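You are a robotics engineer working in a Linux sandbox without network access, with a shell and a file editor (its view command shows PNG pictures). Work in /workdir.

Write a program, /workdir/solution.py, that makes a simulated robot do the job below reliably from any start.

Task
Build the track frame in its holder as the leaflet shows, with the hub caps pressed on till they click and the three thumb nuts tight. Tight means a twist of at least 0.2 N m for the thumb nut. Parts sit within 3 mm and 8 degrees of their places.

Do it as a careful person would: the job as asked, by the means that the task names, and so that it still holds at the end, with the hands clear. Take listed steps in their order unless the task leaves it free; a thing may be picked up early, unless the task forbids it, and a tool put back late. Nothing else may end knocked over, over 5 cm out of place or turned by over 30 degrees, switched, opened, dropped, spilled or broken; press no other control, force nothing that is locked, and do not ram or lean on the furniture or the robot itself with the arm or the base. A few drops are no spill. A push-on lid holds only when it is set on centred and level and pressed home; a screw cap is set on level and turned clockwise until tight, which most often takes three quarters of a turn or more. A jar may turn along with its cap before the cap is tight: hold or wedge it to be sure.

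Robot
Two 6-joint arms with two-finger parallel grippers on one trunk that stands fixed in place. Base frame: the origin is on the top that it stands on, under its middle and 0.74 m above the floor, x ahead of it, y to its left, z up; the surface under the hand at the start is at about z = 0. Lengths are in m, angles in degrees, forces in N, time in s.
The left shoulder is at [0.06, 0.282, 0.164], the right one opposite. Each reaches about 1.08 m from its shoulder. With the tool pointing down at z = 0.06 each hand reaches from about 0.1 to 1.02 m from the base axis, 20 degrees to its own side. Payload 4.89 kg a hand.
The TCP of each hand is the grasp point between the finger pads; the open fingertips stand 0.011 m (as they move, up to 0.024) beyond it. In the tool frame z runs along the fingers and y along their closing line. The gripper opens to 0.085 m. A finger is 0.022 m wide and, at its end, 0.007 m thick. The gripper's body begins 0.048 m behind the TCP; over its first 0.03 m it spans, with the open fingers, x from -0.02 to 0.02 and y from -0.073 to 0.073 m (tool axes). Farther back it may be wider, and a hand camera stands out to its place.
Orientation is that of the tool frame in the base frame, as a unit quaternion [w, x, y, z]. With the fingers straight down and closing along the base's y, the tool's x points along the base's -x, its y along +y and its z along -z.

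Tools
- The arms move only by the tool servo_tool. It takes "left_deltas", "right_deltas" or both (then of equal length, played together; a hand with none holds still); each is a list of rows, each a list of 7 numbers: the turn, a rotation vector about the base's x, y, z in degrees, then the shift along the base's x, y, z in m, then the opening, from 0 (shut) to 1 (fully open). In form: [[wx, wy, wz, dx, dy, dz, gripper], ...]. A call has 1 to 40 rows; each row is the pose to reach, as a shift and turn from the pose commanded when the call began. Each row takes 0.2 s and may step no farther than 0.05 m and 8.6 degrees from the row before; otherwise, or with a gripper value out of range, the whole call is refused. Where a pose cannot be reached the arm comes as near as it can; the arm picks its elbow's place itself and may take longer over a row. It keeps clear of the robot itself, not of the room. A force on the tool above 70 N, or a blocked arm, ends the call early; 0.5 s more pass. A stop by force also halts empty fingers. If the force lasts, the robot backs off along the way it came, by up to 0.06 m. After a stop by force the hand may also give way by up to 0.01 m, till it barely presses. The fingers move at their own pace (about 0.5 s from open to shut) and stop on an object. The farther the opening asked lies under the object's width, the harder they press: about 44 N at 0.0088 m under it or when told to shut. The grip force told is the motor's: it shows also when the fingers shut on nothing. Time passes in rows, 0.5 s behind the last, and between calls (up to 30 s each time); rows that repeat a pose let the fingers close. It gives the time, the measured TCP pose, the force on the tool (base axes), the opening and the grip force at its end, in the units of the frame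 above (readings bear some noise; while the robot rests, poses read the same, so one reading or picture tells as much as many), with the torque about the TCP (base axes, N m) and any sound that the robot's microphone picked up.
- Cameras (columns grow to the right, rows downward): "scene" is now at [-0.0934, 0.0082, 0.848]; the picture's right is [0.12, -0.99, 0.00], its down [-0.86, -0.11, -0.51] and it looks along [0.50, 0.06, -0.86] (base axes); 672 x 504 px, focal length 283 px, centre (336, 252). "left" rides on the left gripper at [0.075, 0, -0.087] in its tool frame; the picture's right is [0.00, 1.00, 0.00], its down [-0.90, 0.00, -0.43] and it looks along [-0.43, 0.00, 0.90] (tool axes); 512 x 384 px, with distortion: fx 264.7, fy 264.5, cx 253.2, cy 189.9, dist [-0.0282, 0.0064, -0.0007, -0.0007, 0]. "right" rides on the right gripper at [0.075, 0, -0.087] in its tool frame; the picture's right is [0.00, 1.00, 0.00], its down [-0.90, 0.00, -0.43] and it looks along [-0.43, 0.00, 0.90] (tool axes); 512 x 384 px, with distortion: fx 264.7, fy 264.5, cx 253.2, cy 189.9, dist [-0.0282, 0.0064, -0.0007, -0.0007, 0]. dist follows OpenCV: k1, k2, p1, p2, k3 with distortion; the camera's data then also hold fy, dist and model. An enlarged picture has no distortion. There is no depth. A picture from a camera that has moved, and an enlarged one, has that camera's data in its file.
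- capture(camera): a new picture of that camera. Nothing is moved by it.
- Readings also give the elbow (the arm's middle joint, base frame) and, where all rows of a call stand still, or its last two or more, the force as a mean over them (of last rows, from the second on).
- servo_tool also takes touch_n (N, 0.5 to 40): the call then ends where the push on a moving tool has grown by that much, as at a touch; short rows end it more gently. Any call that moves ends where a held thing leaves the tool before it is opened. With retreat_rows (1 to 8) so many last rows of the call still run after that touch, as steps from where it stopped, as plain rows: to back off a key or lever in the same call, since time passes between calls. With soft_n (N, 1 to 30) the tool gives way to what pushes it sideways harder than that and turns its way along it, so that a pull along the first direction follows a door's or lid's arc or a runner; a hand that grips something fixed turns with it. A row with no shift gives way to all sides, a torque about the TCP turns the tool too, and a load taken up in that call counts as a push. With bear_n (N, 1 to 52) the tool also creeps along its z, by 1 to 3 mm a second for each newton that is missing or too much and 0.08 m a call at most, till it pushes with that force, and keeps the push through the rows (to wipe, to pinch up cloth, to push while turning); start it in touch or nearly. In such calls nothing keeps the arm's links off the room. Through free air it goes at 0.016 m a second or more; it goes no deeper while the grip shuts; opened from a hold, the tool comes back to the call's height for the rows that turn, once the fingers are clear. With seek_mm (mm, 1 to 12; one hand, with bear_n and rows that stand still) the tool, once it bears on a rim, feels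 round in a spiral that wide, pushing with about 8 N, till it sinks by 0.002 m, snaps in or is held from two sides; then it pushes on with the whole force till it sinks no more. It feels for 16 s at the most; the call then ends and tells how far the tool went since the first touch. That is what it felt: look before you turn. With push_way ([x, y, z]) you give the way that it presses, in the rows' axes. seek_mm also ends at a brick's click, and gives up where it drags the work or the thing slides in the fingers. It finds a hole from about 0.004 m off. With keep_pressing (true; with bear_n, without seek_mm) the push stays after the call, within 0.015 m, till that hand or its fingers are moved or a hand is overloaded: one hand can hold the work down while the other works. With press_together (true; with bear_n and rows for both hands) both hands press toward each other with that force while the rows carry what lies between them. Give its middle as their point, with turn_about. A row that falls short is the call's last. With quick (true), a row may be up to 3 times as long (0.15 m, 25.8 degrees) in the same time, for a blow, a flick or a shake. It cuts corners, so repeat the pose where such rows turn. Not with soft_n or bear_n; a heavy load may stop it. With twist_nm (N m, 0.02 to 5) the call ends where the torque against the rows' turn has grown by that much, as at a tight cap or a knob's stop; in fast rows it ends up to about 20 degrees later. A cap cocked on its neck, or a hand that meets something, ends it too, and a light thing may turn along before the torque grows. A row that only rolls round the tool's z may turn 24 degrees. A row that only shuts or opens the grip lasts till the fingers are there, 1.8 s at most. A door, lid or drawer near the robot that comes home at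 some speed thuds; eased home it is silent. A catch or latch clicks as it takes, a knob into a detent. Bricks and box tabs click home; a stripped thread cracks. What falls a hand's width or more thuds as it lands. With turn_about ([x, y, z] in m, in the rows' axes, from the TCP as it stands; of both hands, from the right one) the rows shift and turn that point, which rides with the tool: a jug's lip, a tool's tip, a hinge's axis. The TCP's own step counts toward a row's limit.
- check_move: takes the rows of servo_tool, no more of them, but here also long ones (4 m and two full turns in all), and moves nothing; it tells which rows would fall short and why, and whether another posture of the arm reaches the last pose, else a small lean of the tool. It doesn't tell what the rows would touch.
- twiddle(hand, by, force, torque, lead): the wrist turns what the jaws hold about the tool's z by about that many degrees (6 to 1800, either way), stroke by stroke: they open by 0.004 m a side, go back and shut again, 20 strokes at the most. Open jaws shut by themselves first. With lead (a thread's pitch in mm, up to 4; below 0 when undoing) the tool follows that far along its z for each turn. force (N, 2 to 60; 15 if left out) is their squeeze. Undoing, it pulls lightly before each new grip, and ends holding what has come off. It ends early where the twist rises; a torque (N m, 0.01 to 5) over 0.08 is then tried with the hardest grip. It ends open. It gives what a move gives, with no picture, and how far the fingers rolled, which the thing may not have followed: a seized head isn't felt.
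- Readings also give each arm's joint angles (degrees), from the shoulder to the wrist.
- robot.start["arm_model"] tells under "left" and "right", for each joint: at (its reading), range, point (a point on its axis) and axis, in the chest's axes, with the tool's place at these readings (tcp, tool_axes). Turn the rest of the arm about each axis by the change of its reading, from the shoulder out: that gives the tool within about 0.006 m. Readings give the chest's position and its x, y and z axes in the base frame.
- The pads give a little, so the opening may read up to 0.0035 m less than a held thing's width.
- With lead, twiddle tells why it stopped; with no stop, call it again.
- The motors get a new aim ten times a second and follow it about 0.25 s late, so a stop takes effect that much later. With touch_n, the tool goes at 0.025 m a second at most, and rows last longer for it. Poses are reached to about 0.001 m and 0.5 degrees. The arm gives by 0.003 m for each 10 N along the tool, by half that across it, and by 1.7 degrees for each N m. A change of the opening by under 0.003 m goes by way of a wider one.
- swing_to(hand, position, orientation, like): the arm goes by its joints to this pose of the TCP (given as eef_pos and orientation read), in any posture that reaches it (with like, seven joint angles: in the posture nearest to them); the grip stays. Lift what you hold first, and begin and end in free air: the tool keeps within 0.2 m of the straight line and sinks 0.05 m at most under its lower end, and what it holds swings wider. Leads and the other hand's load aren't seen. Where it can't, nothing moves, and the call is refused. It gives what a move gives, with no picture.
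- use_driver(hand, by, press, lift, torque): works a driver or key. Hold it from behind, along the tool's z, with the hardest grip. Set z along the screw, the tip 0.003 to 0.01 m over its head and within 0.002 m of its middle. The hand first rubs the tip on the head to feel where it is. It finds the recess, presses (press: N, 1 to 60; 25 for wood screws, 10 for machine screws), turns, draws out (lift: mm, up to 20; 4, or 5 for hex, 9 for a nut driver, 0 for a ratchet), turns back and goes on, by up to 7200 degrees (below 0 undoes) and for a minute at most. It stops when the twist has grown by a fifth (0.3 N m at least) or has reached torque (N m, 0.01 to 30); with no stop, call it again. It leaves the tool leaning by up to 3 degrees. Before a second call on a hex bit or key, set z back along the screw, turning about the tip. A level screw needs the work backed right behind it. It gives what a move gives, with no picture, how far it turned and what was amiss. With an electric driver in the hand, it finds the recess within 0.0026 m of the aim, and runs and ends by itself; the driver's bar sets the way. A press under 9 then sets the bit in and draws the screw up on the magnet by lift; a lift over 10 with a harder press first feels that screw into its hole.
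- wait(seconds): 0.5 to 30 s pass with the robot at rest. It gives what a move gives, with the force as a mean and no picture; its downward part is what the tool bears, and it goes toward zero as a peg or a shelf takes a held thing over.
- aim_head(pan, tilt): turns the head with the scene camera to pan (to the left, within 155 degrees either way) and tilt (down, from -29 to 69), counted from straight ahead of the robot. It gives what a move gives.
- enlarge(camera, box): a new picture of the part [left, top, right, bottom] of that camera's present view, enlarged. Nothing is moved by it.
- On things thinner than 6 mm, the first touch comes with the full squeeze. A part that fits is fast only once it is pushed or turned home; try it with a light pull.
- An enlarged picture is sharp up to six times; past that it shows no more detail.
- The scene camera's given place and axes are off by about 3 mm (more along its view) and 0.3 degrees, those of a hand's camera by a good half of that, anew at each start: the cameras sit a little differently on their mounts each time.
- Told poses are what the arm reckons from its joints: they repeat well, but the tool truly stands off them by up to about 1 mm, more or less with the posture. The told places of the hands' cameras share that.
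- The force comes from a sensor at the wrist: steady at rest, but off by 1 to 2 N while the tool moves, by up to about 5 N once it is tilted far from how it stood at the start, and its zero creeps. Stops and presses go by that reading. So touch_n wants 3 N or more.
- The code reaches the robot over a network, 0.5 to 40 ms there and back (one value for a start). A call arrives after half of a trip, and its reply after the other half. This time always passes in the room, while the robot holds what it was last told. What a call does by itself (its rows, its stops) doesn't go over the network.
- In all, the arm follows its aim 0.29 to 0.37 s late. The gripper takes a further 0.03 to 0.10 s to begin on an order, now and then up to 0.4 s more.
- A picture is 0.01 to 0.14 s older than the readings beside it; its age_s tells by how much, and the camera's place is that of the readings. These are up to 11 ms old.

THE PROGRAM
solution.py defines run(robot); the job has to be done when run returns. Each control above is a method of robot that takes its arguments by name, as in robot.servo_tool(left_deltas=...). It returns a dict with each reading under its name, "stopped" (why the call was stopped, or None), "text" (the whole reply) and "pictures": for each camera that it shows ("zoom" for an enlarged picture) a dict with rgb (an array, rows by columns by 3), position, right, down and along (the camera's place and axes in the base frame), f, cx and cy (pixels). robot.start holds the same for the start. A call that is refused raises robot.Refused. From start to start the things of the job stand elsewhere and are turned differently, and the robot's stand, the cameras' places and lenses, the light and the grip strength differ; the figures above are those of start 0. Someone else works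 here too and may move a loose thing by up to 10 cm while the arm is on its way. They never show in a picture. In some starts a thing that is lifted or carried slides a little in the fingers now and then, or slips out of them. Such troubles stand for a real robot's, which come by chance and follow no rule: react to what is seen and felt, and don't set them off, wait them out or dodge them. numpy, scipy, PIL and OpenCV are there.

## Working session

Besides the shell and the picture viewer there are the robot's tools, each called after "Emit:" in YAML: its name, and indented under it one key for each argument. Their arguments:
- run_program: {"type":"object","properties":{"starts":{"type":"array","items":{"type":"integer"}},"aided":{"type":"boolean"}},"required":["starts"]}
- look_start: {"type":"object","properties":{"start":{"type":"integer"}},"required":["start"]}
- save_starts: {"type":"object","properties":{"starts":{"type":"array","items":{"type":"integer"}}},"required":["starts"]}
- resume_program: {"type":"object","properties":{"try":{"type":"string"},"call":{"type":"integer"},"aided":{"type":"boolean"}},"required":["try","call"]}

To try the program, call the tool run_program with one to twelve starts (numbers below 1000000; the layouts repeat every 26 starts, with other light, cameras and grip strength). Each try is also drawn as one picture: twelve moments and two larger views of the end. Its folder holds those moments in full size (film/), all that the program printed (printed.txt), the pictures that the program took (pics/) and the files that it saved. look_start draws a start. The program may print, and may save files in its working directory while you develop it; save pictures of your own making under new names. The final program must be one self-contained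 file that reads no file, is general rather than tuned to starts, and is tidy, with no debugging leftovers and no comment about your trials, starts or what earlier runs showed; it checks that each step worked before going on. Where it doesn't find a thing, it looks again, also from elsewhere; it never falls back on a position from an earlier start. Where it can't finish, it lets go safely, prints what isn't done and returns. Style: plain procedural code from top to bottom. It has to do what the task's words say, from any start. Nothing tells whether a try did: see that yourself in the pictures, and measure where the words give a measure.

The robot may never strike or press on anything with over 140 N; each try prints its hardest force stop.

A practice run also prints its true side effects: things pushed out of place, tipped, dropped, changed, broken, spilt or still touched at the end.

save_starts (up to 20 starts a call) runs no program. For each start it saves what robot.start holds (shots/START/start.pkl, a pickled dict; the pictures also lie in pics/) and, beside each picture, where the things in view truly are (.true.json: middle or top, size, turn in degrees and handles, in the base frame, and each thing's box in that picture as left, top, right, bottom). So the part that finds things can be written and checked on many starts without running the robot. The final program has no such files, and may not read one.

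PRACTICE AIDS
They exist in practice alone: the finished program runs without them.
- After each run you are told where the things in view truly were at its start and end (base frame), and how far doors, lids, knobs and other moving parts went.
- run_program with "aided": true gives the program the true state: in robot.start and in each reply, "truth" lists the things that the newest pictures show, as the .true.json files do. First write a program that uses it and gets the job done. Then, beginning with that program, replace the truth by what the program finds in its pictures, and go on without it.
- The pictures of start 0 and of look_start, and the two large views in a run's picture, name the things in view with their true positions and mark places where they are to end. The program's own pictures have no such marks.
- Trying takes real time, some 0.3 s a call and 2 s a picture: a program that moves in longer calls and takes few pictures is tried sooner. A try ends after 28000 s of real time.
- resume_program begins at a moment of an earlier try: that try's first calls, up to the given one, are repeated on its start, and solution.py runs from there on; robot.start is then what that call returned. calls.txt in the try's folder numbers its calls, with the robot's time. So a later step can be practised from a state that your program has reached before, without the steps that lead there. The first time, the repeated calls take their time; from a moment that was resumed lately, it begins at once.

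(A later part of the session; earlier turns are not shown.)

```bash
cd /workdir/dev; cat p1_head.py p2_edges.py p3_arm.py
```

```text
"""Build the track frame in its holder, step by step as the leaflet shows."""
import cv2
import numpy as np
from scipy.spatial.transform import Rotation

MM = 0.001
UP = np.array([0.0, 0.0, 1.0])
SIDE = {'left': 1, 'right': -1}
OTHER = {'left': 'right', 'right': 'left'}
DOWN = np.diag([-1.0, 1.0, -1.0])

# The kit, in mm. The frame's own x points to its far side and its y to the idler; heights count from the table.
STUDS = [(10, -95), (10, 0), (10, 95)]
ROLLER_PINS = [(-20, y) for y in (-88, -44, 0, 44, 88)]
TOP_PINS = [(20, -48), (20, 48)]
IDLER_SHAFT, SPROCKET_SHAFT = (0, 152), (0, -152)
PIN_TOPS = {**dict.fromkeys(STUDS, 60), **dict.fromkeys(ROLLER_PINS + TOP_PINS, 50), IDLER_SHAFT: 51.5, SPROCKET_SHAFT: 51.5}

# The leaflet's steps in their order: the part, the pin that it goes on and the height of its foot there.
STEPS = ([('sleeve', pin, 20) for pin in STUDS] + [('roller', pin, 20) for pin in ROLLER_PINS]
         + [('top roller', pin, 20) for pin in TOP_PINS] + [('idler', IDLER_SHAFT, 20), ('sprocket', SPROCKET_SHAFT, 20)]
         + [('cap', SPROCKET_SHAFT, 45), ('cap', IDLER_SHAFT, 45), ('plate', (0, 0), 45)] + [('nut', pin, 51) for pin in STUDS])

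# A shape is told in its own axes, from its foot. Its edges are 'rings' (z, radius) round its z, 'marks'
# (x, y, z, radius), straight 'lines' and the 'sides' (z0, z1, radius) of round walls; 'solid' lists
# (z0, z1, inner radius, outer radius). 'grip' is its width between the pads, 'tip' the fingertips' height on it.
HEXAGON = [(6.1 * np.cos(k * np.pi / 3), 6.1 * np.sin(k * np.pi / 3)) for k in range(7)]
PARTS = {
    'sleeve': dict(height=25, radius=6, grip=12, tip=13, either_way=True,
                   solid=[(0, 25, 3.3, 6)], sides=[(0, 25, 6)],
                   rings=[(24.6, 6), (25, 4.1), (24.2, 3.3), (0.4, 6), (0, 4.1), (0.8, 3.3)]),
    'roller': dict(height=24, radius=13, grip=26, tip=11, either_way=True,
                   solid=[(0, 2.5, 3.3, 13), (2.5, 21.5, 3.3, 11), (21.5, 24, 3.3, 13)], sides=[(4, 20, 11)],
                   rings=[(23.5, 13), (24, 4.2), (23.2, 3.3), (0.5, 13), (0, 4.2), (0.8, 3.3)]),
    'top roller': dict(height=24, radius=9, grip=18, tip=11, either_way=True,
                       solid=[(0, 3, 3.3, 9), (3, 21, 3.3, 8), (21, 24, 3.3, 9)], sides=[(4, 20, 8)],
                       rings=[(23.5, 9), (24, 4.1), (23.2, 3.3), (0.5, 9), (0, 4.1), (0.8, 3.3)]),
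    'idler': dict(height=24, radius=29, grip=58, tip=5, either_way=True,
                  solid=[(0, 24, 23, 26), (4, 20, 5.3, 26), (8.5, 15.5, 5.3, 29), (0, 24, 5.3, 9)],
                  sides=[(0, 8.5, 26), (15.5, 24, 26), (8.5, 15.5, 29)],
                  rings=[(24, 26), (24, 22.5), (23.2, 5.3), (24, 9), (15.5, 29), (8.5, 29),
                         (0, 26), (0, 22.5), (0.8, 5.3), (0, 9)]),
    'sprocket': dict(height=24, radius=28.5, grip=56, tip=5, either_way=True,
                     solid=[(0, 24, 5.5, 21), (8, 16, 5.5, 25)], sides=[(17, 24, 21), (0, 7, 21)],
                     rings=[(23.7, 21), (0.3, 21)]),
    'cap': dict(height=15, radius=10, grip=20, tip=3, either_way=False,
                solid=[(0, 12, 3, 10), (9, 12, 0, 10), (12, 13.3, 0, 8.5), (13.3, 14.5, 0, 7)], sides=[(0, 12, 10)],
                rings=[(12, 10), (0.7, 10), (0, 3.7)]),
    'nut': dict(height=14, radius=13, grip=25.8, tip=3, either_way=False,
                solid=[(0, 4, 3.2, 6.5), (4, 14, 3.2, 12.7)], sides=[(4, 14, 12.8), (0, 4, 6.5)],
                rings=[(13.6, 12.7), (14, 4.0), (4.4, 12.7), (0.2, 6.5), (0, 3.8)]),
    'plate': dict(height=6, size=(58, 224, 6), grip=58, tip=-4, either_way=False, spacing=4,
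                  marks=[(x, y, 6, 3.15) for x, y in STUDS] + [(x, y, 6, 3.5) for x, y in ROLLER_PINS + TOP_PINS],
                  lines=[((-29, -110, 6), (-29, 110, 6)), ((29, -60, 6), (29, 60, 6))]),
}
HEX_BORE = dict(PARTS['sprocket'], spacing=0.4,
                lines=[((*a, z), (*b, z)) for z in (0, 24) for a, b in zip(HEXAGON, HEXAGON[1:])])
PINS = dict(height=0, marks=[(x, y, top - drop, r) for (x, y), top in PIN_TOPS.items() for drop, r in ((0, 2.1), (0.9, 3))])
PIN = dict(height=0, rings=[(0, 2.1), (-0.9, 3)], sides=[(-6, -1, 3)])


# ---------------------------------------------------------------- small geometry

def unit(v):
    v = np.asarray(v, float)
    return v / np.linalg.norm(v, axis=-1, keepdims=True)


def turn(axis, degrees):
    return Rotation.from_rotvec(np.radians(degrees) * np.asarray(axis, float)).as_matrix()


def rotvec(R):
    return Rotation.from_matrix(R).as_rotvec(degrees=True)


def heading(degrees):
    return np.array([np.cos(np.radians(degrees)), np.sin(np.radians(degrees)), 0.0])


def wrap(degrees, period=360.0):
    return (degrees + period / 2) % period - period / 2


def angle_between(a, b):
    return np.degrees(np.arccos(np.clip(np.dot(a, b), -1, 1)))


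def axes_along(axis):
    """Some axes whose z is this axis."""
    first = unit(np.cross(axis, (1.0, 0, 0) if abs(axis[0]) < 0.8 else (0, 1.0, 0)))
    return np.column_stack([first, np.cross(axis, first), axis])


def yaw_of(axes):
    return np.degrees(np.arctan2(axes[1, 0], axes[0, 0]))


def tool_axes(yaw, tilt):
    """Fingers down, leant by tilt about their closing line; at yaw 0 the camera is on the robot's side."""
    return Rotation.from_euler('ZY', np.stack([yaw, tilt], -1), degrees=True).as_matrix() @ DOWN


def box_between(low, high):
    """A box is (middle, axes, half sizes); this one is given by two corners in mm."""
    low, high = np.array(low, float) * MM, np.array(high, float) * MM
    return (low + high) / 2, np.eye(3), np.abs(high - low) / 2


def placed(box, origin, axes):
    return origin + axes @ box[0], axes @ box[1], box[2]

# ---------------------------------------------------------------- pictures and edges
# A view is a dict: rgb, eye (the camera's place), axes (columns right, down, along), f and centre.

WIDEST_SHIFT = 120


def project(view, points):
    local = (np.asarray(points, float) - view['eye']) @ view['axes']
    return view['centre'] + view['f'] * local[..., :2] / np.maximum(local[..., 2:], 1e-3)


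def rays(view, pixels):
    flat = (np.asarray(pixels, float) - view['centre']) / view['f']
    return np.concatenate([flat, np.ones_like(flat[..., :1])], -1) @ view['axes'].T


def onto_level(view, pixels, z):
    ray = rays(view, pixels)
    return view['eye'] + ray * (z - view['eye'][2]) / ray[..., 2:]


def inside(view, pixels, margin=0):
    rows, columns = view['rgb'].shape[:2]
    return ((pixels[..., 0] >= margin) & (pixels[..., 0] <= columns - 1 - margin)
            & (pixels[..., 1] >= margin) & (pixels[..., 1] <= rows - 1 - margin))


def pick_pixels(image, pixels):
    pixels = np.asarray(pixels, np.float32)
    return cv2.remap(image, pixels[..., 0], pixels[..., 1], cv2.INTER_LINEAR, borderMode=cv2.BORDER_REPLICATE)


def gradients(view):
    if 'gradients' not in view:
        image = np.sqrt(cv2.GaussianBlur(view['rgb'].astype(np.float32), (0, 0), 1.0) + 4)
        view['gradients'] = [cv2.Sobel(image, cv2.CV_32F, 1 - k, k, scale=1 / 8) for k in (0, 1)]
    return view['gradients']


def edge_strength(gx, gy, nx, ny):
    """How strong an edge with this normal is; edges that run another way count for little."""
    across = np.sqrt(((gx * nx + gy * ny) ** 2).mean(-1))
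    along = np.sqrt(((gy * nx - gx * ny) ** 2).mean(-1))
    return np.maximum(across - 0.6 * along, 0)


def hidden_by_box(eye, points, box):
    """Whether the line from the eye to each point passes through a box (middle, axes, half sizes)."""
    middle, axes, half = box
    start = (eye - middle) @ axes
    step = (points - eye) @ axes
    step = np.where(np.abs(step) < 1e-9, 1e-9, step)
    a, b = (-half - start) / step, (half - start) / step
    enter, leave = np.minimum(a, b).max(-1), np.maximum(a, b).min(-1)
    return (enter < leave) & (enter < 1) & (leave > 0)


def circle(middle, radius, count):
    angles = np.linspace(0, 2 * np.pi, count, endpoint=False)
    out = np.column_stack([np.cos(angles), np.sin(angles), 0 * angles])
    return middle + radius * out, np.cross(UP, out)


def segment(start, end, spacing):
    run = np.subtract(end, start, dtype=float)
    shares = np.linspace(0.1, 0.9, int(np.linalg.norm(run) / spacing) + 2)[:, None]
    return start + shares * run, np.tile(unit(run), (len(shares), 1))


def outline(view, shape, middle, axes):
    """The edges of a body that this view shows: points, their pixels and their normals there."""
    foot = middle - axes[:, 2] * shape['height'] / 2 * MM
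    eye = (view['eye'] - foot) @ axes / MM
    pieces = [circle((0, 0, z), r, int(np.clip(r * 7, 32, 84))) for z, r in shape.get('rings', ())]
    pieces += [circle((x, y, z), r, 20) for x, y, z, r in shape.get('marks', ())]
    pieces += [segment(a, b, shape['spacing']) for a, b in shape.get('lines', ())]
    for z0, z1, r in shape.get('sides', ()):
        away = np.hypot(eye[0], eye[1])
        for sign in (-1, 1) if away > 1.3 * r else ():
            out = r * heading(np.degrees(np.arctan2(eye[1], eye[0]) + sign * np.arccos(r / away)))
            pieces.append(segment(out + UP * z0, out + UP * z1, 0.9))
    points, tangents = (np.vstack(column) for column in zip(*pieces))
    march = points + np.geomspace(0.8, 60, 22)[:, None, None] * unit(eye - points)
    z, r = march[..., 2], np.hypot(march[..., 0], march[..., 1])
    seen = np.ones(len(points), bool)
    for z0, z1, inner, outer in shape.get('solid', ()):
        seen &= ~((z > z0 + 0.05) & (z < z1 - 0.05) & (r > inner + 0.9 * (inner > 0)) & (r < outer - 0.25)).any(0)
    points, tangents = foot + points @ axes.T * MM, tangents @ axes.T
    for box in view.get('blocks', ()):
        seen &= ~hidden_by_box(view['eye'], points, box)
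    pixels = project(view, points)
    along = project(view, points + tangents * 1e-4) - pixels
    normals = np.stack([-along[:, 1], along[:, 0]], 1) / (np.linalg.norm(along, axis=1, keepdims=True) + 1e-9)
    seen &= inside(view, pixels, 3)
    return points[seen], pixels[seen], normals[seen]


def coarser(view, middle, grain):
    """The view with pixels of about grain (m) at this place, if its own are finer."""
    factor = int(grain * view['f'] / np.linalg.norm(middle - view['eye']) + 0.5)
    if factor <= 1:
        return view
    if factor not in view:
        rows, columns = np.array(view['rgb'].shape[:2]) // factor
        rgb = cv2.resize(view['rgb'][:rows * factor, :columns * factor], (columns, rows), interpolation=cv2.INTER_AREA)
        view[factor] = dict(rgb=rgb, eye=view['eye'], axes=view['axes'], f=view['f'] / factor,
                            centre=(view['centre'] + 0.5) / factor - 0.5, blocks=view.get('blocks', ()))
    return view[factor]


def match_map(view, pixels, normals, reach):
    """How much edge an outline finds in the picture for every shift of up to reach pixels."""
    if 'directed' not in view:
        gx, gy = gradients(view)
        maps = [edge_strength(gx, gy, np.float32(np.cos(a)), np.float32(np.sin(a))) for a in np.arange(8) * np.pi / 8]
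        view['directed'] = [cv2.copyMakeBorder(cv2.GaussianBlur(m / (m + np.float32(0.1)), (0, 0), 0.8),
                                               *[WIDEST_SHIFT] * 4, cv2.BORDER_CONSTANT) for m in maps]
    bins = np.round(np.arctan2(normals[:, 1], normals[:, 0]) / (np.pi / 8)).astype(int) % 8
    total = np.zeros((2 * reach + 1, 2 * reach + 1), np.float32)
    for (u, v), k in zip(np.round(pixels).astype(int) + WIDEST_SHIFT - reach, bins):
        total += view['directed'][k][v:v + 2 * reach + 1, u:u + 2 * reach + 1]
    return total


def best_place(views, shape, middle, axes, spans, grain=0.0004):
    """Tries the body at all shifts within spans (rows, m, either way). Returns the best middle and its score."""
    steps = [np.linspace(-1, 1, 2 * int(np.linalg.norm(span) / grain + 0.5) + 1) for span in spans]
    shifts = np.stack(np.meshgrid(*steps), -1).reshape(-1, len(spans)) @ np.array(spans)
    score, count = np.zeros(len(shifts)), 0
    for view in views:
        view = coarser(view, middle, grain)
        points, pixels, normals = outline(view, shape, middle, axes)
        if len(points) >= 12:
            moves = np.round(project(view, points.mean(0) + shifts) - project(view, points.mean(0))).astype(int)
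            reach = min(np.abs(moves).max(), WIDEST_SHIFT)
            moves = np.clip(moves, -reach, reach) + reach
            score += match_map(view, pixels, normals, reach)[moves[:, 1], moves[:, 0]]
            count += len(points)
    return (middle + shifts[score.argmax()], score.max() / count) if count else (middle, 0.0)


def nearest_edges(view, pixels, normals, reach):
    """For each point the offset along its normal to the likeliest edge, and that edge's strength."""
    offsets = np.arange(-np.ceil(reach) - 1, np.ceil(reach) + 2)
    across = pixels[:, None] + offsets[None, :, None] * normals[:, None]
    gx, gy = (pick_pixels(g, across) for g in gradients(view))
    strength = edge_strength(gx, gy, normals[:, 0, None, None], normals[:, 1, None, None])
    before, here, after = strength[:, :-2], strength[:, 1:-1], strength[:, 2:]
    peak = np.where((here >= before) & (here > after), here, 0)
    best = (peak / (peak + 0.1) * np.exp(-(offsets[1:-1] / reach) ** 2)).argmax(1)
    rows = np.arange(len(pixels))
    a, b, c = before[rows, best], here[rows, best], after[rows, best]
    fine = np.clip(0.5 * (a - c) / np.minimum(a - 2 * b + c, -1e-9), -0.5, 0.5)
    return offsets[1:-1][best] + fine, peak[rows, best]


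def fit_body(views, shape, middle, axes, shifts, turns=(), reaches=(1.0, 0.7, 0.5, 0.35, 0.3)):
    """Moves a body until its outline lies on the edges in the views.

    shifts (m) and turns (rotation vectors, degrees) hold, as rows, the changes that are likely.
    Returns a dict: middle, axes, the share of the outline that was found and the count of its points.
    """
    shifts, turns = np.reshape(shifts, (-1, 3)), np.radians(np.reshape(turns, (-1, 3)))
    fit = dict(middle=middle, axes=axes, share=0.0, count=0)
    amounts = np.zeros(len(shifts) + len(turns))
    for reach in reaches:
        rows, gaps, weights, found = [], [], [], []
        for view in views:
            points, pixels, normals = outline(view, shape, fit['middle'], fit['axes'])
            if len(points) < 8:
                continue
            scale = view['f'] / np.linalg.norm(points.mean(0) - view['eye'])
            span = max(reach * MM * scale, 1.5)
            offset, strength = nearest_edges(view, pixels, normals, span)
            slope = np.stack([((project(view, points + e * 1e-5) - pixels) * normals).sum(1) for e in np.eye(3)], 1) / 1e-5
            rows.append(np.hstack([slope @ shifts.T, np.cross(points - fit['middle'], slope) @ turns.T]) / scale)
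            gaps.append(offset / scale)
            weights.append(strength / (strength + 0.06) / (1 + (offset / (0.5 * span)) ** 2))
            found.append(np.clip(strength / 0.06, 0, 1) * (np.abs(offset) < max(0.3 * MM * scale, 1.0)))
        if not rows:
            return dict(fit, share=0.0, count=0)
        rows, gaps, weights = np.vstack(rows), np.concatenate(gaps), np.concatenate(weights) / (0.5 * MM) ** 2
        normal = rows.T @ (rows * weights[:, None]) + np.eye(len(amounts))
        amounts += np.linalg.solve(normal, rows.T @ (weights * gaps) - amounts)
        fit = dict(middle=middle + amounts[:len(shifts)] @ shifts, share=float(np.concatenate(found).mean()),
                   axes=Rotation.from_rotvec(amounts[len(shifts):] @ turns).as_matrix() @ axes, count=len(gaps))
    return fit

# ---------------------------------------------------------------- the robot's shape
# A pose is (x, y, z, yaw, tilt) of the TCP. A link is (one end, the other end, radius).

UPPER_ARM, FOREARM, SHOULDER_Z, WRIST_ASIDE, WRIST_AHEAD, WRIST_TO_TCP = 0.425, 0.392, 0.164, 0.1337, 0.1, 0.242
FULL_GAP = 0.085
HEAD_POST = [box_between((-50, -50, 0), (50, 50, 60)), box_between((-40, -40, 60), (40, 40, 110)),
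             box_between((-90, -28, 110), (70, 28, 150)), box_between((-40, -18, 150), (15, 18, 330)),
             box_between((-90, -18, 330), (-10, 18, 560))]


def base_of(hand):
    return np.array([0.06, 0.42 * SIDE[hand], 0.0])


def tip_beyond(gap):
    """How far the fingertips stand beyond the TCP at this opening."""
    return float(np.interp(gap, (0, 0.012, 0.03, 0.045, 0.06, 0.085), (23.8, 24.2, 23.4, 21.7, 18.9, 11.0))) * MM


def finger_boxes(gap):
    tip, half = tip_beyond(gap) / MM, gap / 2 / MM
    return [box_between((-width, sign * (half + inner), tip - high), (width, sign * (half + outer), tip - low))
            for width, inner, outer, low, high in ((11, 0, 7, 0, 38), (11, 7, 14, 7, 40), (19, 2, 31, 37, 60))
            for sign in (-1, 1)]


def palm_boxes():
    return [box_between((-20, -73, -100), (20, 73, -35)), box_between((-55, -42, -150), (38, 42, -78)),
            box_between((38, -16, -122), (98, 16, -82))]


def surface_points(box, spacing):
    middle, axes, half = box
    grid = np.stack(np.meshgrid(*[np.linspace(-h, h, int(np.ceil(2 * h / spacing)) + 1) for h in half]), -1).reshape(-1, 3)
    return middle + grid[(np.abs(grid) > half - 1e-9).any(1)] @ axes.T


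def tool_points(gap):
    """Points on the gripper in its own frame, and the room that each needs."""
    groups = [surface_points(box, spacing) for box, spacing
              in zip(finger_boxes(gap) + palm_boxes(), (0.0075, 0.0075, 0.011, 0.011, 0.02, 0.02, 0.034, 0.047, 0.032))]
    room = np.repeat(np.array((0, 0, 0, 0, 2, 2, 5, 6, 6)) * MM, [len(g) for g in groups])
    return np.vstack(groups), room


def posture(hand, poses):
    """The arm's links, its heading, its last joint's angle and whether it reaches, for each of the poses."""
    side, base = SIDE[hand], base_of(hand)
    axes = tool_axes(poses[:, 3], poses[:, 4])
    wrist = poses[:, :3] - WRIST_TO_TCP * axes[:, :, 2]
    out = wrist - base
    ahead = np.sqrt(np.maximum(out[:, 0] ** 2 + out[:, 1] ** 2 - WRIST_ASIDE ** 2, 1e-6))
    facing = np.arctan2(out[:, 1], out[:, 0]) + side * np.arctan2(WRIST_ASIDE, ahead)
    forward = np.stack([np.cos(facing), np.sin(facing), 0 * facing], 1)
    inward = side * np.cross(forward, UP)
    spur = side * unit(np.cross(inward, axes[:, :, 2]))
    knee = wrist - WRIST_AHEAD * spur
    far, high = ((knee - base) * forward).sum(1), knee[:, 2] - SHOULDER_Z
    span = np.hypot(far, high)
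    bend = np.arccos(np.clip((span ** 2 - UPPER_ARM ** 2 - FOREARM ** 2) / (2 * UPPER_ARM * FOREARM), -1, 1))
    lean = np.arctan2(far, high) - np.arctan2(FOREARM * np.sin(bend), UPPER_ARM + FOREARM * np.cos(bend))
    shoulder = base + SHOULDER_Z * UP + 0 * forward
    elbow = shoulder + UPPER_ARM * (np.sin(lean)[:, None] * forward + np.cos(lean)[:, None] * UP)
    roll = np.degrees(np.arctan2((spur * axes[:, :, 1]).sum(1), -(spur * axes[:, :, 0]).sum(1)))
    links = [(base + 0 * forward, shoulder, 0.064), (shoulder, shoulder + 0.15 * inward, 0.064),
             (shoulder + 0.138 * inward, elbow + 0.138 * inward, 0.052), (elbow, elbow + 0.15 * inward, 0.064),
             (elbow, knee - 0.127 * inward, 0.046), (knee - 0.15 * inward, knee, 0.044),
             (knee - 0.02 * spur, wrist, 0.044), (wrist - 0.02 * axes[:, :, 2], wrist + 0.09 * axes[:, :, 2], 0.044)]
    reaches = ((ahead > 0.09) & (np.abs(facing) < np.radians(150)) & (np.abs(roll) < 168) & (lean > np.radians(-60))
               & (bend > np.radians(20)) & (bend < np.radians(157.5)) & (np.abs((inward * axes[:, :, 2]).sum(1)) < 0.9))
    return dict(links=links, axes=axes, facing=np.degrees(facing), roll=roll, reaches=reaches)


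def link_balls(links, count=7):
    """Balls along the links: their middles for each pose, and their radii."""
    shares = np.linspace(0, 1, count)[:, None]
    middles = np.concatenate([a[:, None] + shares * (b - a)[:, None] for a, b, _ in links], 1)
    return middles, np.repeat([radius for _, _, radius in links], count)


def from_link(points, link):
    a, b, radius = link
    run, offset = (b - a)[:, None], points - a[:, None]
    share = np.clip((offset * run).sum(-1) / (run * run).sum(-1), 0, 1)
    return np.linalg.norm(offset - share[..., None] * run, axis=-1) - radius


def from_solid(points, solid):
    """The distance of points from a box, or from a drum (middle, axis, (radius, half height))."""
    middle, axes, half = solid
    local = (points - middle) @ axes
    if len(half) == 2:
        local = np.stack([np.sqrt(np.maximum(((points - middle) ** 2).sum(-1) - local ** 2, 0)), local], -1)
    beyond = np.abs(local) - half
    return np.linalg.norm(np.maximum(beyond, 0), axis=-1) + np.minimum(beyond.max(-1), 0)


def drum(foot, radius, height):
    return np.asarray(foot, float) + UP * height / 2, UP, np.array([radius, height / 2])


def free_room(hand, poses, gap, solids, others, load=None):
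    """For each pose the least room (m, at most 0.02) that arm, hand and load have; below 0 they would hit.

    others are the other arm's links; load holds points of the carried part in the tool's frame.
    """
    reaches = posture(hand, poses)['reaches']
    if not reaches.all():
        room = np.full(len(poses), -1.0)
        if reaches.any():
            room[reaches] = free_room(hand, poses[reaches], gap, solids, others, load)
        return room
    arm = posture(hand, poses)
    points, need = tool_points(gap)
    if load is not None:
        points, need = np.vstack([points, load]), np.concatenate([need, np.zeros(len(load))])
    tool = poses[:, None, :3] + points @ arm['axes'].transpose(0, 2, 1)
    balls, radii = link_balls(arm['links'][2:])
    points, need = np.concatenate([tool, balls], 1), np.concatenate([need, radii + 0.012])
    room = np.minimum(0.02, (balls[..., 2] - radii).min(1) - 0.012)
    room = np.minimum(room, (tool[..., 2] - need[:tool.shape[1]]).min(1) * 10)
    near = np.concatenate([tool[:, ::3], balls[:, -21:]], 1)
    near_need = np.concatenate([need[:tool.shape[1]:3], radii[-21:]]) + 0.012
    for link in arm['links'][:3]:
        room = np.minimum(room, (from_link(near, link) - near_need).min(1))
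    room = np.minimum(room, from_link(tool[:, ::3], arm['links'][4]).min(1) - 0.02)
    for link in others:
        room = np.minimum(room, (from_link(points[:, ::2], link) - need[::2]).min(1) - 0.025)
    low, high = (points - need[:, None]).min(1), (points + need[:, None]).max(1)
    for solid in solids:
        size = np.linalg.norm(solid[2]) + 0.02
        close = (room > -0.01) & (solid[0] > low - size).all(1) & (solid[0] < high + size).all(1)
        if close.any():
            room[close] = np.minimum(room[close], (from_solid(points[close], solid) - need).min(1))
    return room
```

```bash
cd /workdir/dev; cat p4_move.py p5_map.py
```

```text
# ---------------------------------------------------------------- moving
# job is a dict with all that is known: the robot and its last reply, for each hand the pose that it is
# told to hold (aim), its opening and its load, and the solids and parts on the table.

STAND = HEAD_POST + [drum(base_of(hand), 0.076, 0.025) for hand in SIDE]
PARKED = {hand: np.array([0.45, 0.39 * side, 0.45, 0, 0]) for hand, side in SIDE.items()}
GIVE = 0.0004  # m that the arm yields for each N


def call(job, tool, **arguments):
    """Calls one of the robot's tools and notes what the microphone picked up."""
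    reply = getattr(job['robot'], tool)(**arguments)
    job['sounds'] += str(reply.get('heard') or '')
    return reply


def reading(job, hand, name):
    return np.array(job['reply'][f'{hand}_{name}'])


def measured(job, hand):
    w, x, y, z = reading(job, hand, 'orientation')
    return reading(job, hand, 'eef_pos'), Rotation.from_quat([x, y, z, w]).as_matrix()


def aimed(job, hand):
    position, axes = job['aim'][hand]
    return np.array([*position, *Rotation.from_matrix(axes @ DOWN).as_euler('ZYX', degrees=True)[:2]])


def lose_aim(job, hand, give=0.0):
    """After a stop the pose that the arm holds is known from readings alone."""
    position, axes = measured(job, hand)
    job['aim'][hand], job['readings'][hand] = (position - give, axes), 1


def mend_aim(job, hand):
    """Each move in free air lands with its own small error, so the readings are averaged."""
    job['readings'][hand] += 1
    share = 1 / job['readings'][hand]
    (position, axes), (read, read_axes) = job['aim'][hand], measured(job, hand)
    job['aim'][hand] = position + share * (read - position), turn(rotvec(read_axes @ axes.T), share) @ axes


def drive(job, hand, poses, **options):
    """Plays the poses as rows. Returns why the arm stopped early, or None."""
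    for first in range(0, len(poses), 40):
        some = np.array(poses[first:first + 40])
        position, axes = job['aim'][hand]
        goals = tool_axes(some[:, 3], some[:, 4])
        turns = rotvec(goals @ axes.T)
        for before, here in zip(turns, turns[1:]):
            if np.linalg.norm(here - before) > 180:
                here *= 1 - 360 / np.linalg.norm(here)
        rows = np.column_stack([turns, some[:, :3] - position, np.full(len(some), min(job['gap'][hand] / FULL_GAP, 1.0))])
        job['reply'] = call(job, 'servo_tool', **{hand + '_deltas': rows.tolist()}, **options)
        job['aim'][hand] = some[-1, :3], goals[-1]
        give = GIVE * reading(job, hand, 'force')
        if job['reply']['stopped']:
            lose_aim(job, hand)
            return job['reply']['stopped']
        if 'bear_n' in options:
            lose_aim(job, hand, give * UP)
        elif np.linalg.norm(measured(job, hand)[0] - some[-1, :3]) > 0.002 + np.linalg.norm(give):
            lose_aim(job, hand)
            return 'fell short'
    return None


def line(start, goal, step=0.045, swing=8.0):
    """Evenly spaced poses after start, up to goal."""
    change = goal - start
    change[3] = wrap(change[3])
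    count = np.ceil(max(np.linalg.norm(change[:3]) / step, np.linalg.norm(change[3:]) / swing, 1))
    return start + np.arange(1, count + 1)[:, None] / count * change


def sweep(hand, start, goal, step=0.045, swing=8.0):
    """Like line, but round the arm's base, and turning the way that the last joint allows."""
    ends, base = np.array([start, goal]), base_of(hand)
    facing = posture(hand, ends)['facing']
    ends[:, 3] = facing + wrap(ends[:, 3] - facing)
    out = ends[:, :3] - base
    ends[:, 0], ends[:, 1] = np.hypot(out[:, 0], out[:, 1]), np.arctan2(out[:, 1], out[:, 0])
    change = ends[1] - ends[0]
    length = np.linalg.norm(change[:3] * (1, ends[:, 0].max(), 1))
    count = np.ceil(max(length / step, np.linalg.norm(change[3:]) / swing, 1))
    poses = ends[0] + np.arange(1, count + 1)[:, None] / count * change
    poses[:, :2] = base[:2] + poses[:, :1] * np.column_stack([np.cos(poses[:, 1]), np.sin(poses[:, 1])])
    return poses


def moved(pose, shift):
    return np.concatenate([pose[..., :3] + shift, pose[..., 3:]], -1)


def backed(pose, distance):
    """The pose drawn back along the fingers."""
    return moved(pose, -distance * tool_axes(pose[..., 3], pose[..., 4])[..., 2])


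def raised(pose, level):
    return backed(pose, max(level - pose[2], 0) / np.cos(np.radians(pose[4])))


def part_solid(part):
    shape = PARTS[part['kind']]
    if part['kind'] == 'plate':
        return part['middle'], part['axes'], np.array(shape['size']) / 2 * MM
    return part['middle'], part['axes'][:, 2], np.array([shape['radius'], shape['height'] / 2]) * MM


def arm_links(hand, pose):
    """The links of an arm at this pose, with one more for its gripper."""
    return posture(hand, pose[None])['links'] + [(backed(pose[None], 0.11)[:, :3], backed(pose[None], 0.04)[:, :3], 0.085)]


def frame_point(job, pin, height):
    return job['frame'][0] + job['frame'][1] @ np.array([*pin, height]) * MM


def fixed_solids(job):
    solids = job['room'] + job['leaflet'] + job['board'] + job['rests']
    if job['frame'] is not None:
        solids += [placed(box, *job['frame']) for box in HOLDER]
        solids += [drum(frame_point(job, pin, 0), 0.003, top * MM) for pin, top in PIN_TOPS.items()]
    return solids


def room_at(job, hand, poses, gap=None, without=None, other=None):
    """The room at these poses for the hand with its load, or else for the bare hand with this opening.

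    The other arm is taken to be parked unless its pose is given.
    """
    load = job['load'][hand]
    points = load['points'] if load and gap is None else None
    if gap is None:
        gap = load['gap'] if load else max(job['gap'][hand], reading(job, hand, 'finger_gap'))
    solids = fixed_solids(job) + [part_solid(part) for part in job['parts'] if part is not without and part is not load]
    others = arm_links(OTHER[hand], PARKED[OTHER[hand]] if other is None else other)
    return free_room(hand, poses, gap, solids, others, points)


def route(job, hand, goal):
    """Legs of poses that lead to the goal clear of everything, as low as may be; None if there are none."""
    start, other, load = aimed(job, hand), aimed(job, OTHER[hand]), job['load'][hand]
    needs = np.minimum(room_at(job, hand, np.array([start, goal]), other=other) - 0.001, 0.007)
    if needs[1] < -0.001:
        return None
    if np.linalg.norm(start[:2] - goal[:2]) < 0.03 and np.abs(wrap(start[3:] - goal[3:])).max() < 12:
        if room_at(job, hand, line(start, goal, 0.008), other=other).min() >= max(needs.min(), 0):
            return [line(start, goal)]
    hang = max(0.024, load['points'][:, 2].max() if load and load['kind'] != 'plate' else 0)
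    levels = hang + np.array((0.038, 0.052, 0.069, 0.09, 0.12, 0.16, 0.22, 0.29))
    chance = np.random.default_rng(0)
    for trial in range(250):
        level = levels[trial] if trial < len(levels) else chance.uniform(levels[0], 0.13 + trial * 0.001)
        stops = [raised(start, level), raised(goal, level)]
        if trial >= len(levels):
            direct = sweep(hand, *stops)
            via = direct[chance.integers(len(direct))] + chance.normal(size=5) * (0.07, 0.07, 0.03, 25, 8)
            via[2], via[4] = max(via[2], level), via[4] * chance.uniform()
            stops.insert(1, via)
        fine = np.vstack([sweep(hand, a, b, 0.012, 4.0) for a, b in zip(stops, stops[1:])])
        if any(room_at(job, hand, some, other=other).min() < 0.007 for some in (fine[::4], fine)):
            continue
        if (np.abs(np.diff(posture(hand, fine)['roll'])) > 30).any():
            continue
        if all(room_at(job, hand, line(a, b, 0.01), other=other).min() >= need
               for (a, b), need in zip(((start, stops[0]), (stops[-1], goal)), needs)):
            legs = [(start, stops[0])] + list(zip(stops, stops[1:])) + [(stops[-1], goal)]
            return [line(a, b) if k in (0, len(legs) - 1) else sweep(hand, a, b)
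                    for k, (a, b) in enumerate(legs) if np.abs(a - b).max() > 1e-4]
    return None


def travel(job, hand, goal):
    """Takes the hand through free air to the goal. Returns None, or why it is not there."""
    for _ in range(2):
        legs, stopped = route(job, hand, np.array(goal, float)), None
        if legs is None:
            return 'no way'
        for leg in legs:
            stopped = drive(job, hand, np.vstack([leg, leg[-1]]) if leg is legs[-1] else leg)
            if stopped:
                break
            mend_aim(job, hand)
        if stopped != 'fell short':
            break
    return stopped


def park(job, hand):
    if np.linalg.norm(aimed(job, hand)[:3] - PARKED[hand][:3]) > 0.01:
        travel(job, hand, PARKED[hand])


def go(job, hand, goal):
    """Like travel, with the other arm out of the way."""
    park(job, OTHER[hand])
    job['active'] = hand
    return travel(job, hand, goal)


def shift(job, hand, by, step=0.045, **options):
    start = aimed(job, hand)
    return drive(job, hand, line(start, moved(start, by), step), **options)


def set_gap(job, hand, gap):
    """Opens or shuts the fingers where the hand stands, and returns the gap that they reach."""
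    job['gap'][hand] = gap
    drive(job, hand, [aimed(job, hand)] * 2)
    return float(reading(job, hand, 'finger_gap'))

# ---------------------------------------------------------------- the table from above
# A map is a picture of one level, 1 mm to the pixel, whose rows run along x and whose columns run along y.

LEVEL = np.eye(3)[:2]
COLOURED = dict(red=['sprocket'], yellow=['top roller', 'nut'], dark=['roller', 'cap', 'sleeve', 'idler'])
BOARD = [box_between((-50, -75, 0), (50, 75, 8))] + [box_between((22, y - 4, 8), (32, y + 4, 19)) for y in (-45, 0, 45)]
HOLDER = [box_between((-61, -198, 0), (61, 198, 12)), box_between((-29, -186, 12), (29, 186, 20))] + [
    box_between((-44, y - 15, 12), (44, y + 15, 20)) for y in (-66, 66)]
RESTS = [box_between((-36, y - 6, -15), (36, y + 6, -3)) for y in (-63, 63)]
MAP_CORNER, MAP_SIZE, MAP_Z = np.array([-0.15, -0.85]), (1100, 1700), 0.012
MAP_X, MAP_Y = np.meshgrid(*[corner + np.arange(size, dtype=np.float32) * np.float32(MM)
                             for corner, size in zip(MAP_CORNER.tolist(), MAP_SIZE)], indexing='ij')


def alike(kind):
    """The kinds that have this kind's colour."""
    return next((kinds for kinds in COLOURED.values() if kind in kinds), [kind])


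def disc(width):
    return cv2.getStructuringElement(cv2.MORPH_ELLIPSE, (width, width))


def opened(mask, width):
    return cv2.morphologyEx(mask.astype(np.uint8), cv2.MORPH_OPEN, disc(width)) > 0


def closed(mask, width):
    return cv2.morphologyEx(mask.astype(np.uint8), cv2.MORPH_CLOSE, disc(width)) > 0


def largest_patch(mask):
    count, labels, stats, _ = cv2.connectedComponentsWithStats(mask.astype(np.uint8))
    return labels == 1 + stats[1:, cv2.CC_STAT_AREA].argmax() if count > 1 else mask


def under(box, margin=0.0):
    """The map's pixels that lie under a level box."""
    middle, axes, half = box
    x, y = MAP_X - np.float32(middle[0]), MAP_Y - np.float32(middle[1])
    return np.all([np.abs(x * np.float32(axes[0, k]) + y * np.float32(axes[1, k])) < half[k] + margin for k in (0, 1)], 0)


def paint_out(mask, view, points):
    """Clears the part of a picture's mask that the convex body with these points covers."""
    points = points[(points - view['eye']) @ view['axes'][:, 2] > 0.01]
    if len(points) > 2:
        pixels = np.clip(project(view, points), -20000, 20000)
        cv2.fillConvexPoly(mask, cv2.convexHull(np.round(pixels).astype(np.int32)), 0)


def robot_bodies(job, margin):
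    """Convex clouds of points that cover the robot as it stands."""
    ball = unit(surface_points(box_between((-1, -1, -1), (1, 1, 1)), 0.5 * MM))
    bodies = [surface_points(box, 0.02) for box in HEAD_POST]
    for hand in SIDE:
        for a, b, radius in posture(hand, aimed(job, hand)[None])['links'][1:]:
            bodies.append(np.vstack([a + share * (b - a) + (radius + 0.008) * ball for share in np.linspace(0, 1, 6)]))
        rim = circle(base_of(hand), 1, 24)[0] - base_of(hand)
        bodies.append(base_of(hand) + np.vstack([rim * 0.076, rim * 0.076 + UP * 0.02, rim * 0.062 + UP * 0.22]))
        for middle, axes, half in finger_boxes(float(reading(job, hand, 'finger_gap'))) + palm_boxes()[:2]:
            bodies.append(surface_points(placed((middle, axes, half + margin), *measured(job, hand)), 0.01))
    return bodies


def table_map(views, bodies):
    """Lays views from one place onto the map. That is a view too; 'clear' tells what the bodies do not hide."""
    eye = views[0]['eye']
    chart = dict(rgb=np.zeros((*MAP_SIZE, 3), np.uint8), clear=np.zeros(MAP_SIZE, bool), eye=eye, f=(eye[2] - MAP_Z) / MM,
                 axes=np.array([[0, 1, 0], [1, 0, 0], [0, 0, -1.0]]), centre=(eye[:2] - MAP_CORNER)[::-1] / MM)
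    for view in views:
        lens = np.array([[view['f'], 0, view['centre'][0]], [0, view['f'], view['centre'][1]], [0, 0, 1]])
        warp = lens @ view['axes'].T @ np.column_stack([(0, MM, 0), (MM, 0, 0), (*MAP_CORNER, MAP_Z) - view['eye']])
        mask = np.full(view['rgb'].shape[:2], 255, np.uint8)
        for body in bodies:
            paint_out(mask, view, body)
        way = dict(M=warp, dsize=MAP_SIZE[::-1], flags=cv2.INTER_LINEAR | cv2.WARP_INVERSE_MAP)
        ahead = warp[2, 0] * np.arange(MAP_SIZE[1]) + warp[2, 1] * np.arange(MAP_SIZE[0])[:, None] + warp[2, 2] > 0.02
        shown = (cv2.warpPerspective(np.full_like(mask, 255), **way) == 255) & ahead
        chart['rgb'][shown] = cv2.warpPerspective(view['rgb'], **way)[shown]
        chart['clear'] |= (cv2.warpPerspective(mask, **way) == 255) & ahead
    chart['clear'] &= np.hypot(MAP_X - eye[0], MAP_Y - eye[1]) < 1.3 * eye[2]
    return dict(chart, **colour_classes(chart['rgb'], chart['clear']))


def colour_classes(image, clear):
    """Masks of the map by colour. Tints are taken against the blue table's, which cancels the light's own."""
    logs = np.log(cv2.GaussianBlur(image, (0, 0), 0.8).astype(np.float32) + 12)
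    light, red, green = logs.mean(2), logs[..., 0] - logs[..., 2], logs[..., 1] - logs[..., 2]
    bluish = clear & (red < -0.15) & (green - red < 0.4)
    if not bluish.any():
        bluish = clear | True
    light, red, green = (tint - np.median(tint[bluish][::7]) for tint in (light, red, green))
    blue = clear & (np.abs(red) < 0.2) & (np.abs(green - red / 2) < 0.07) & (light > -0.9)
    weight = cv2.blur(blue.astype(np.float32), (101, 101))
    local = light - cv2.blur(light * blue, (101, 101)) / np.maximum(weight, 0.05)
    masks = dict(table=blue & (local > -0.6), dark=local < -0.6, red=(red > 1.0) & (green < 0.45 * red),
                 yellow=(red > np.where(local < -0.9, 1.1, 1.45)) & (green > 0.55 * red),
                 wood=opened((red > 0.7) & (red < 1.55) & (green > 0.5 * red) & (local > -0.9), 5),
                 white=(red > 0.25) & (red < 0.85) & (local > 0.1))
    return {name: mask & clear for name, mask in masks.items()}


def best_rectangle(score, size, border):
    """The pixel and yaw of the rectangle (mm) whose inside stands out most against its border, and by how much."""
    small = cv2.resize(score.astype(np.float32), None, fx=1 / 4, fy=1 / 4, interpolation=cv2.INTER_AREA)
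    span = int(np.hypot(*size) / 8 + border / 2)
    x, y = np.mgrid[-span:span + 1, -span:span + 1] * 4.0
    best = (-np.inf, None, None)
    for yaw in np.arange(-90, 90, 2.0):
        c, s, _ = heading(yaw)
        beyond = np.maximum(np.abs(c * x + s * y) - size[0] / 2, np.abs(c * y - s * x) - size[1] / 2)
        within = np.clip(0.5 - beyond / 4, 0, 1)
        around = (beyond < border) * (1 - within)
        found = cv2.filter2D(small, -1, within / within.sum() - around / around.sum(), borderType=cv2.BORDER_CONSTANT)
        if found.max() > best[0]:
            best = found.max(), np.array(np.unravel_index(found.argmax(), found.shape)), yaw
    return best[1][::-1] * 4 + 1.5, best[2], best[0]


def find_frame(chart):
    """The frame is the dark strip on the white holder; its pins tell which way round it lies."""
    pixel, yaw, _ = best_rectangle(-1.0 * chart['white'], (58, 330), 14)
    tries = []
    for axes in (turn(UP, yaw + more) for more in (-1, 0, 1, 179, 180, 181)):
        spans = axes.T[:2] * ((0.012,), (0.021,))
        tries.append((*best_place([chart], PINS, onto_level(chart, pixel, 0.02) * (1, 1, 0), axes, spans, 0.001), axes))
    middle, score, axes = max(tries, key=lambda found: found[1])
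    fit = fit_body([chart], PINS, middle, axes, LEVEL * 0.002, [UP], (2.0, 1.5, 1.0))
    return (fit['middle'], fit['axes']) if score > 0.46 else None


def find_leaflet(job, chart):
    """The leaflet's sloping face and the stand behind it, from the line on which its foot meets the table."""
    beyond = (MAP_X > job['frame'][0][0] + 0.075) & (MAP_X < job['table'][1][0] - 0.03) & under(table_box(job), -0.01)
    sheet = largest_patch(opened(closed(chart['white'] & beyond, 9), 15))
    columns = np.flatnonzero(sheet.any(0))
    if len(columns) < 200:
        return []
    middle = columns[len(columns) // 6:-len(columns) // 6]
    foot = sheet[:, middle].argmax(0)
    half = len(middle) // 2
    slope = np.median((foot[-half:] - foot[:half]) / (middle[-half:] - middle[:half]))
    start = np.median(foot - slope * middle)
    along = columns[sheet[np.round(start + slope * columns + 6).astype(int), columns]]
    column = (along.min() + along.max()) / 2
    origin = onto_level(chart, (column, start + slope * column), 0) - (0.002, 0, 0)
    axes = turn(UP, -np.degrees(np.arctan(slope)))
    return [placed(box_between((-2, -213, -5), (9, 213, 308)), origin, axes @ turn((0, 1, 0), 29.4)),
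            placed(box_between((60, -213, 0), (195, 213, 100)), origin, axes),
            placed(box_between((120, -213, 0), (195, 213, 210)), origin, axes)]


def table_box(job):
    low, high = job['table']
    return box_between((*low / MM, -20), (*high / MM, 0))


def find_fixtures(job, chart):
    """Finds the table's edges, the wall and the bench beside it, the leaflet and the parts board."""
    x, y, _ = job['frame'][0]
    limits = []
    for k, band, least in ((0, np.abs(MAP_Y - y) < 0.42, 0.3), (1, np.abs(MAP_X - x - 0.1) < 0.14, 0.7)):
        share = (chart['table'] & band).sum(1 - k) / np.maximum((chart['clear'] & band).sum(1 - k), 40)
        limits.append(MAP_CORNER[k] + np.flatnonzero(np.convolve(share > least, np.ones(9), 'same') > 6)[[0, -1]] * MM)
    job['table'] = low, high = np.array(limits).T
    wall, side = high[0] / MM + 5, low[1] / MM
    job['room'] = STAND + [
        box_between((wall, -1500, 0), (wall + 300, 1500, 1500)),
        box_between((0, side - 600, 0), (wall, side - 30, 15)),
        box_between((200, side - 600, 0), (wall, side - 130, 110)),
        box_between((wall - 240, side - 600, 0), (wall, side - 110, 330))]
    job['leaflet'] = find_leaflet(job, chart) or job['leaflet']
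    pixel, yaw, contrast = best_rectangle(chart['wood'] & under(table_box(job), -0.01), (100, 150), 10)
    if contrast > 0.4:
        job['board'] = [placed(box, onto_level(chart, pixel, 0.008) * (1, 1, 0), turn(UP, yaw)) for box in BOARD]
```

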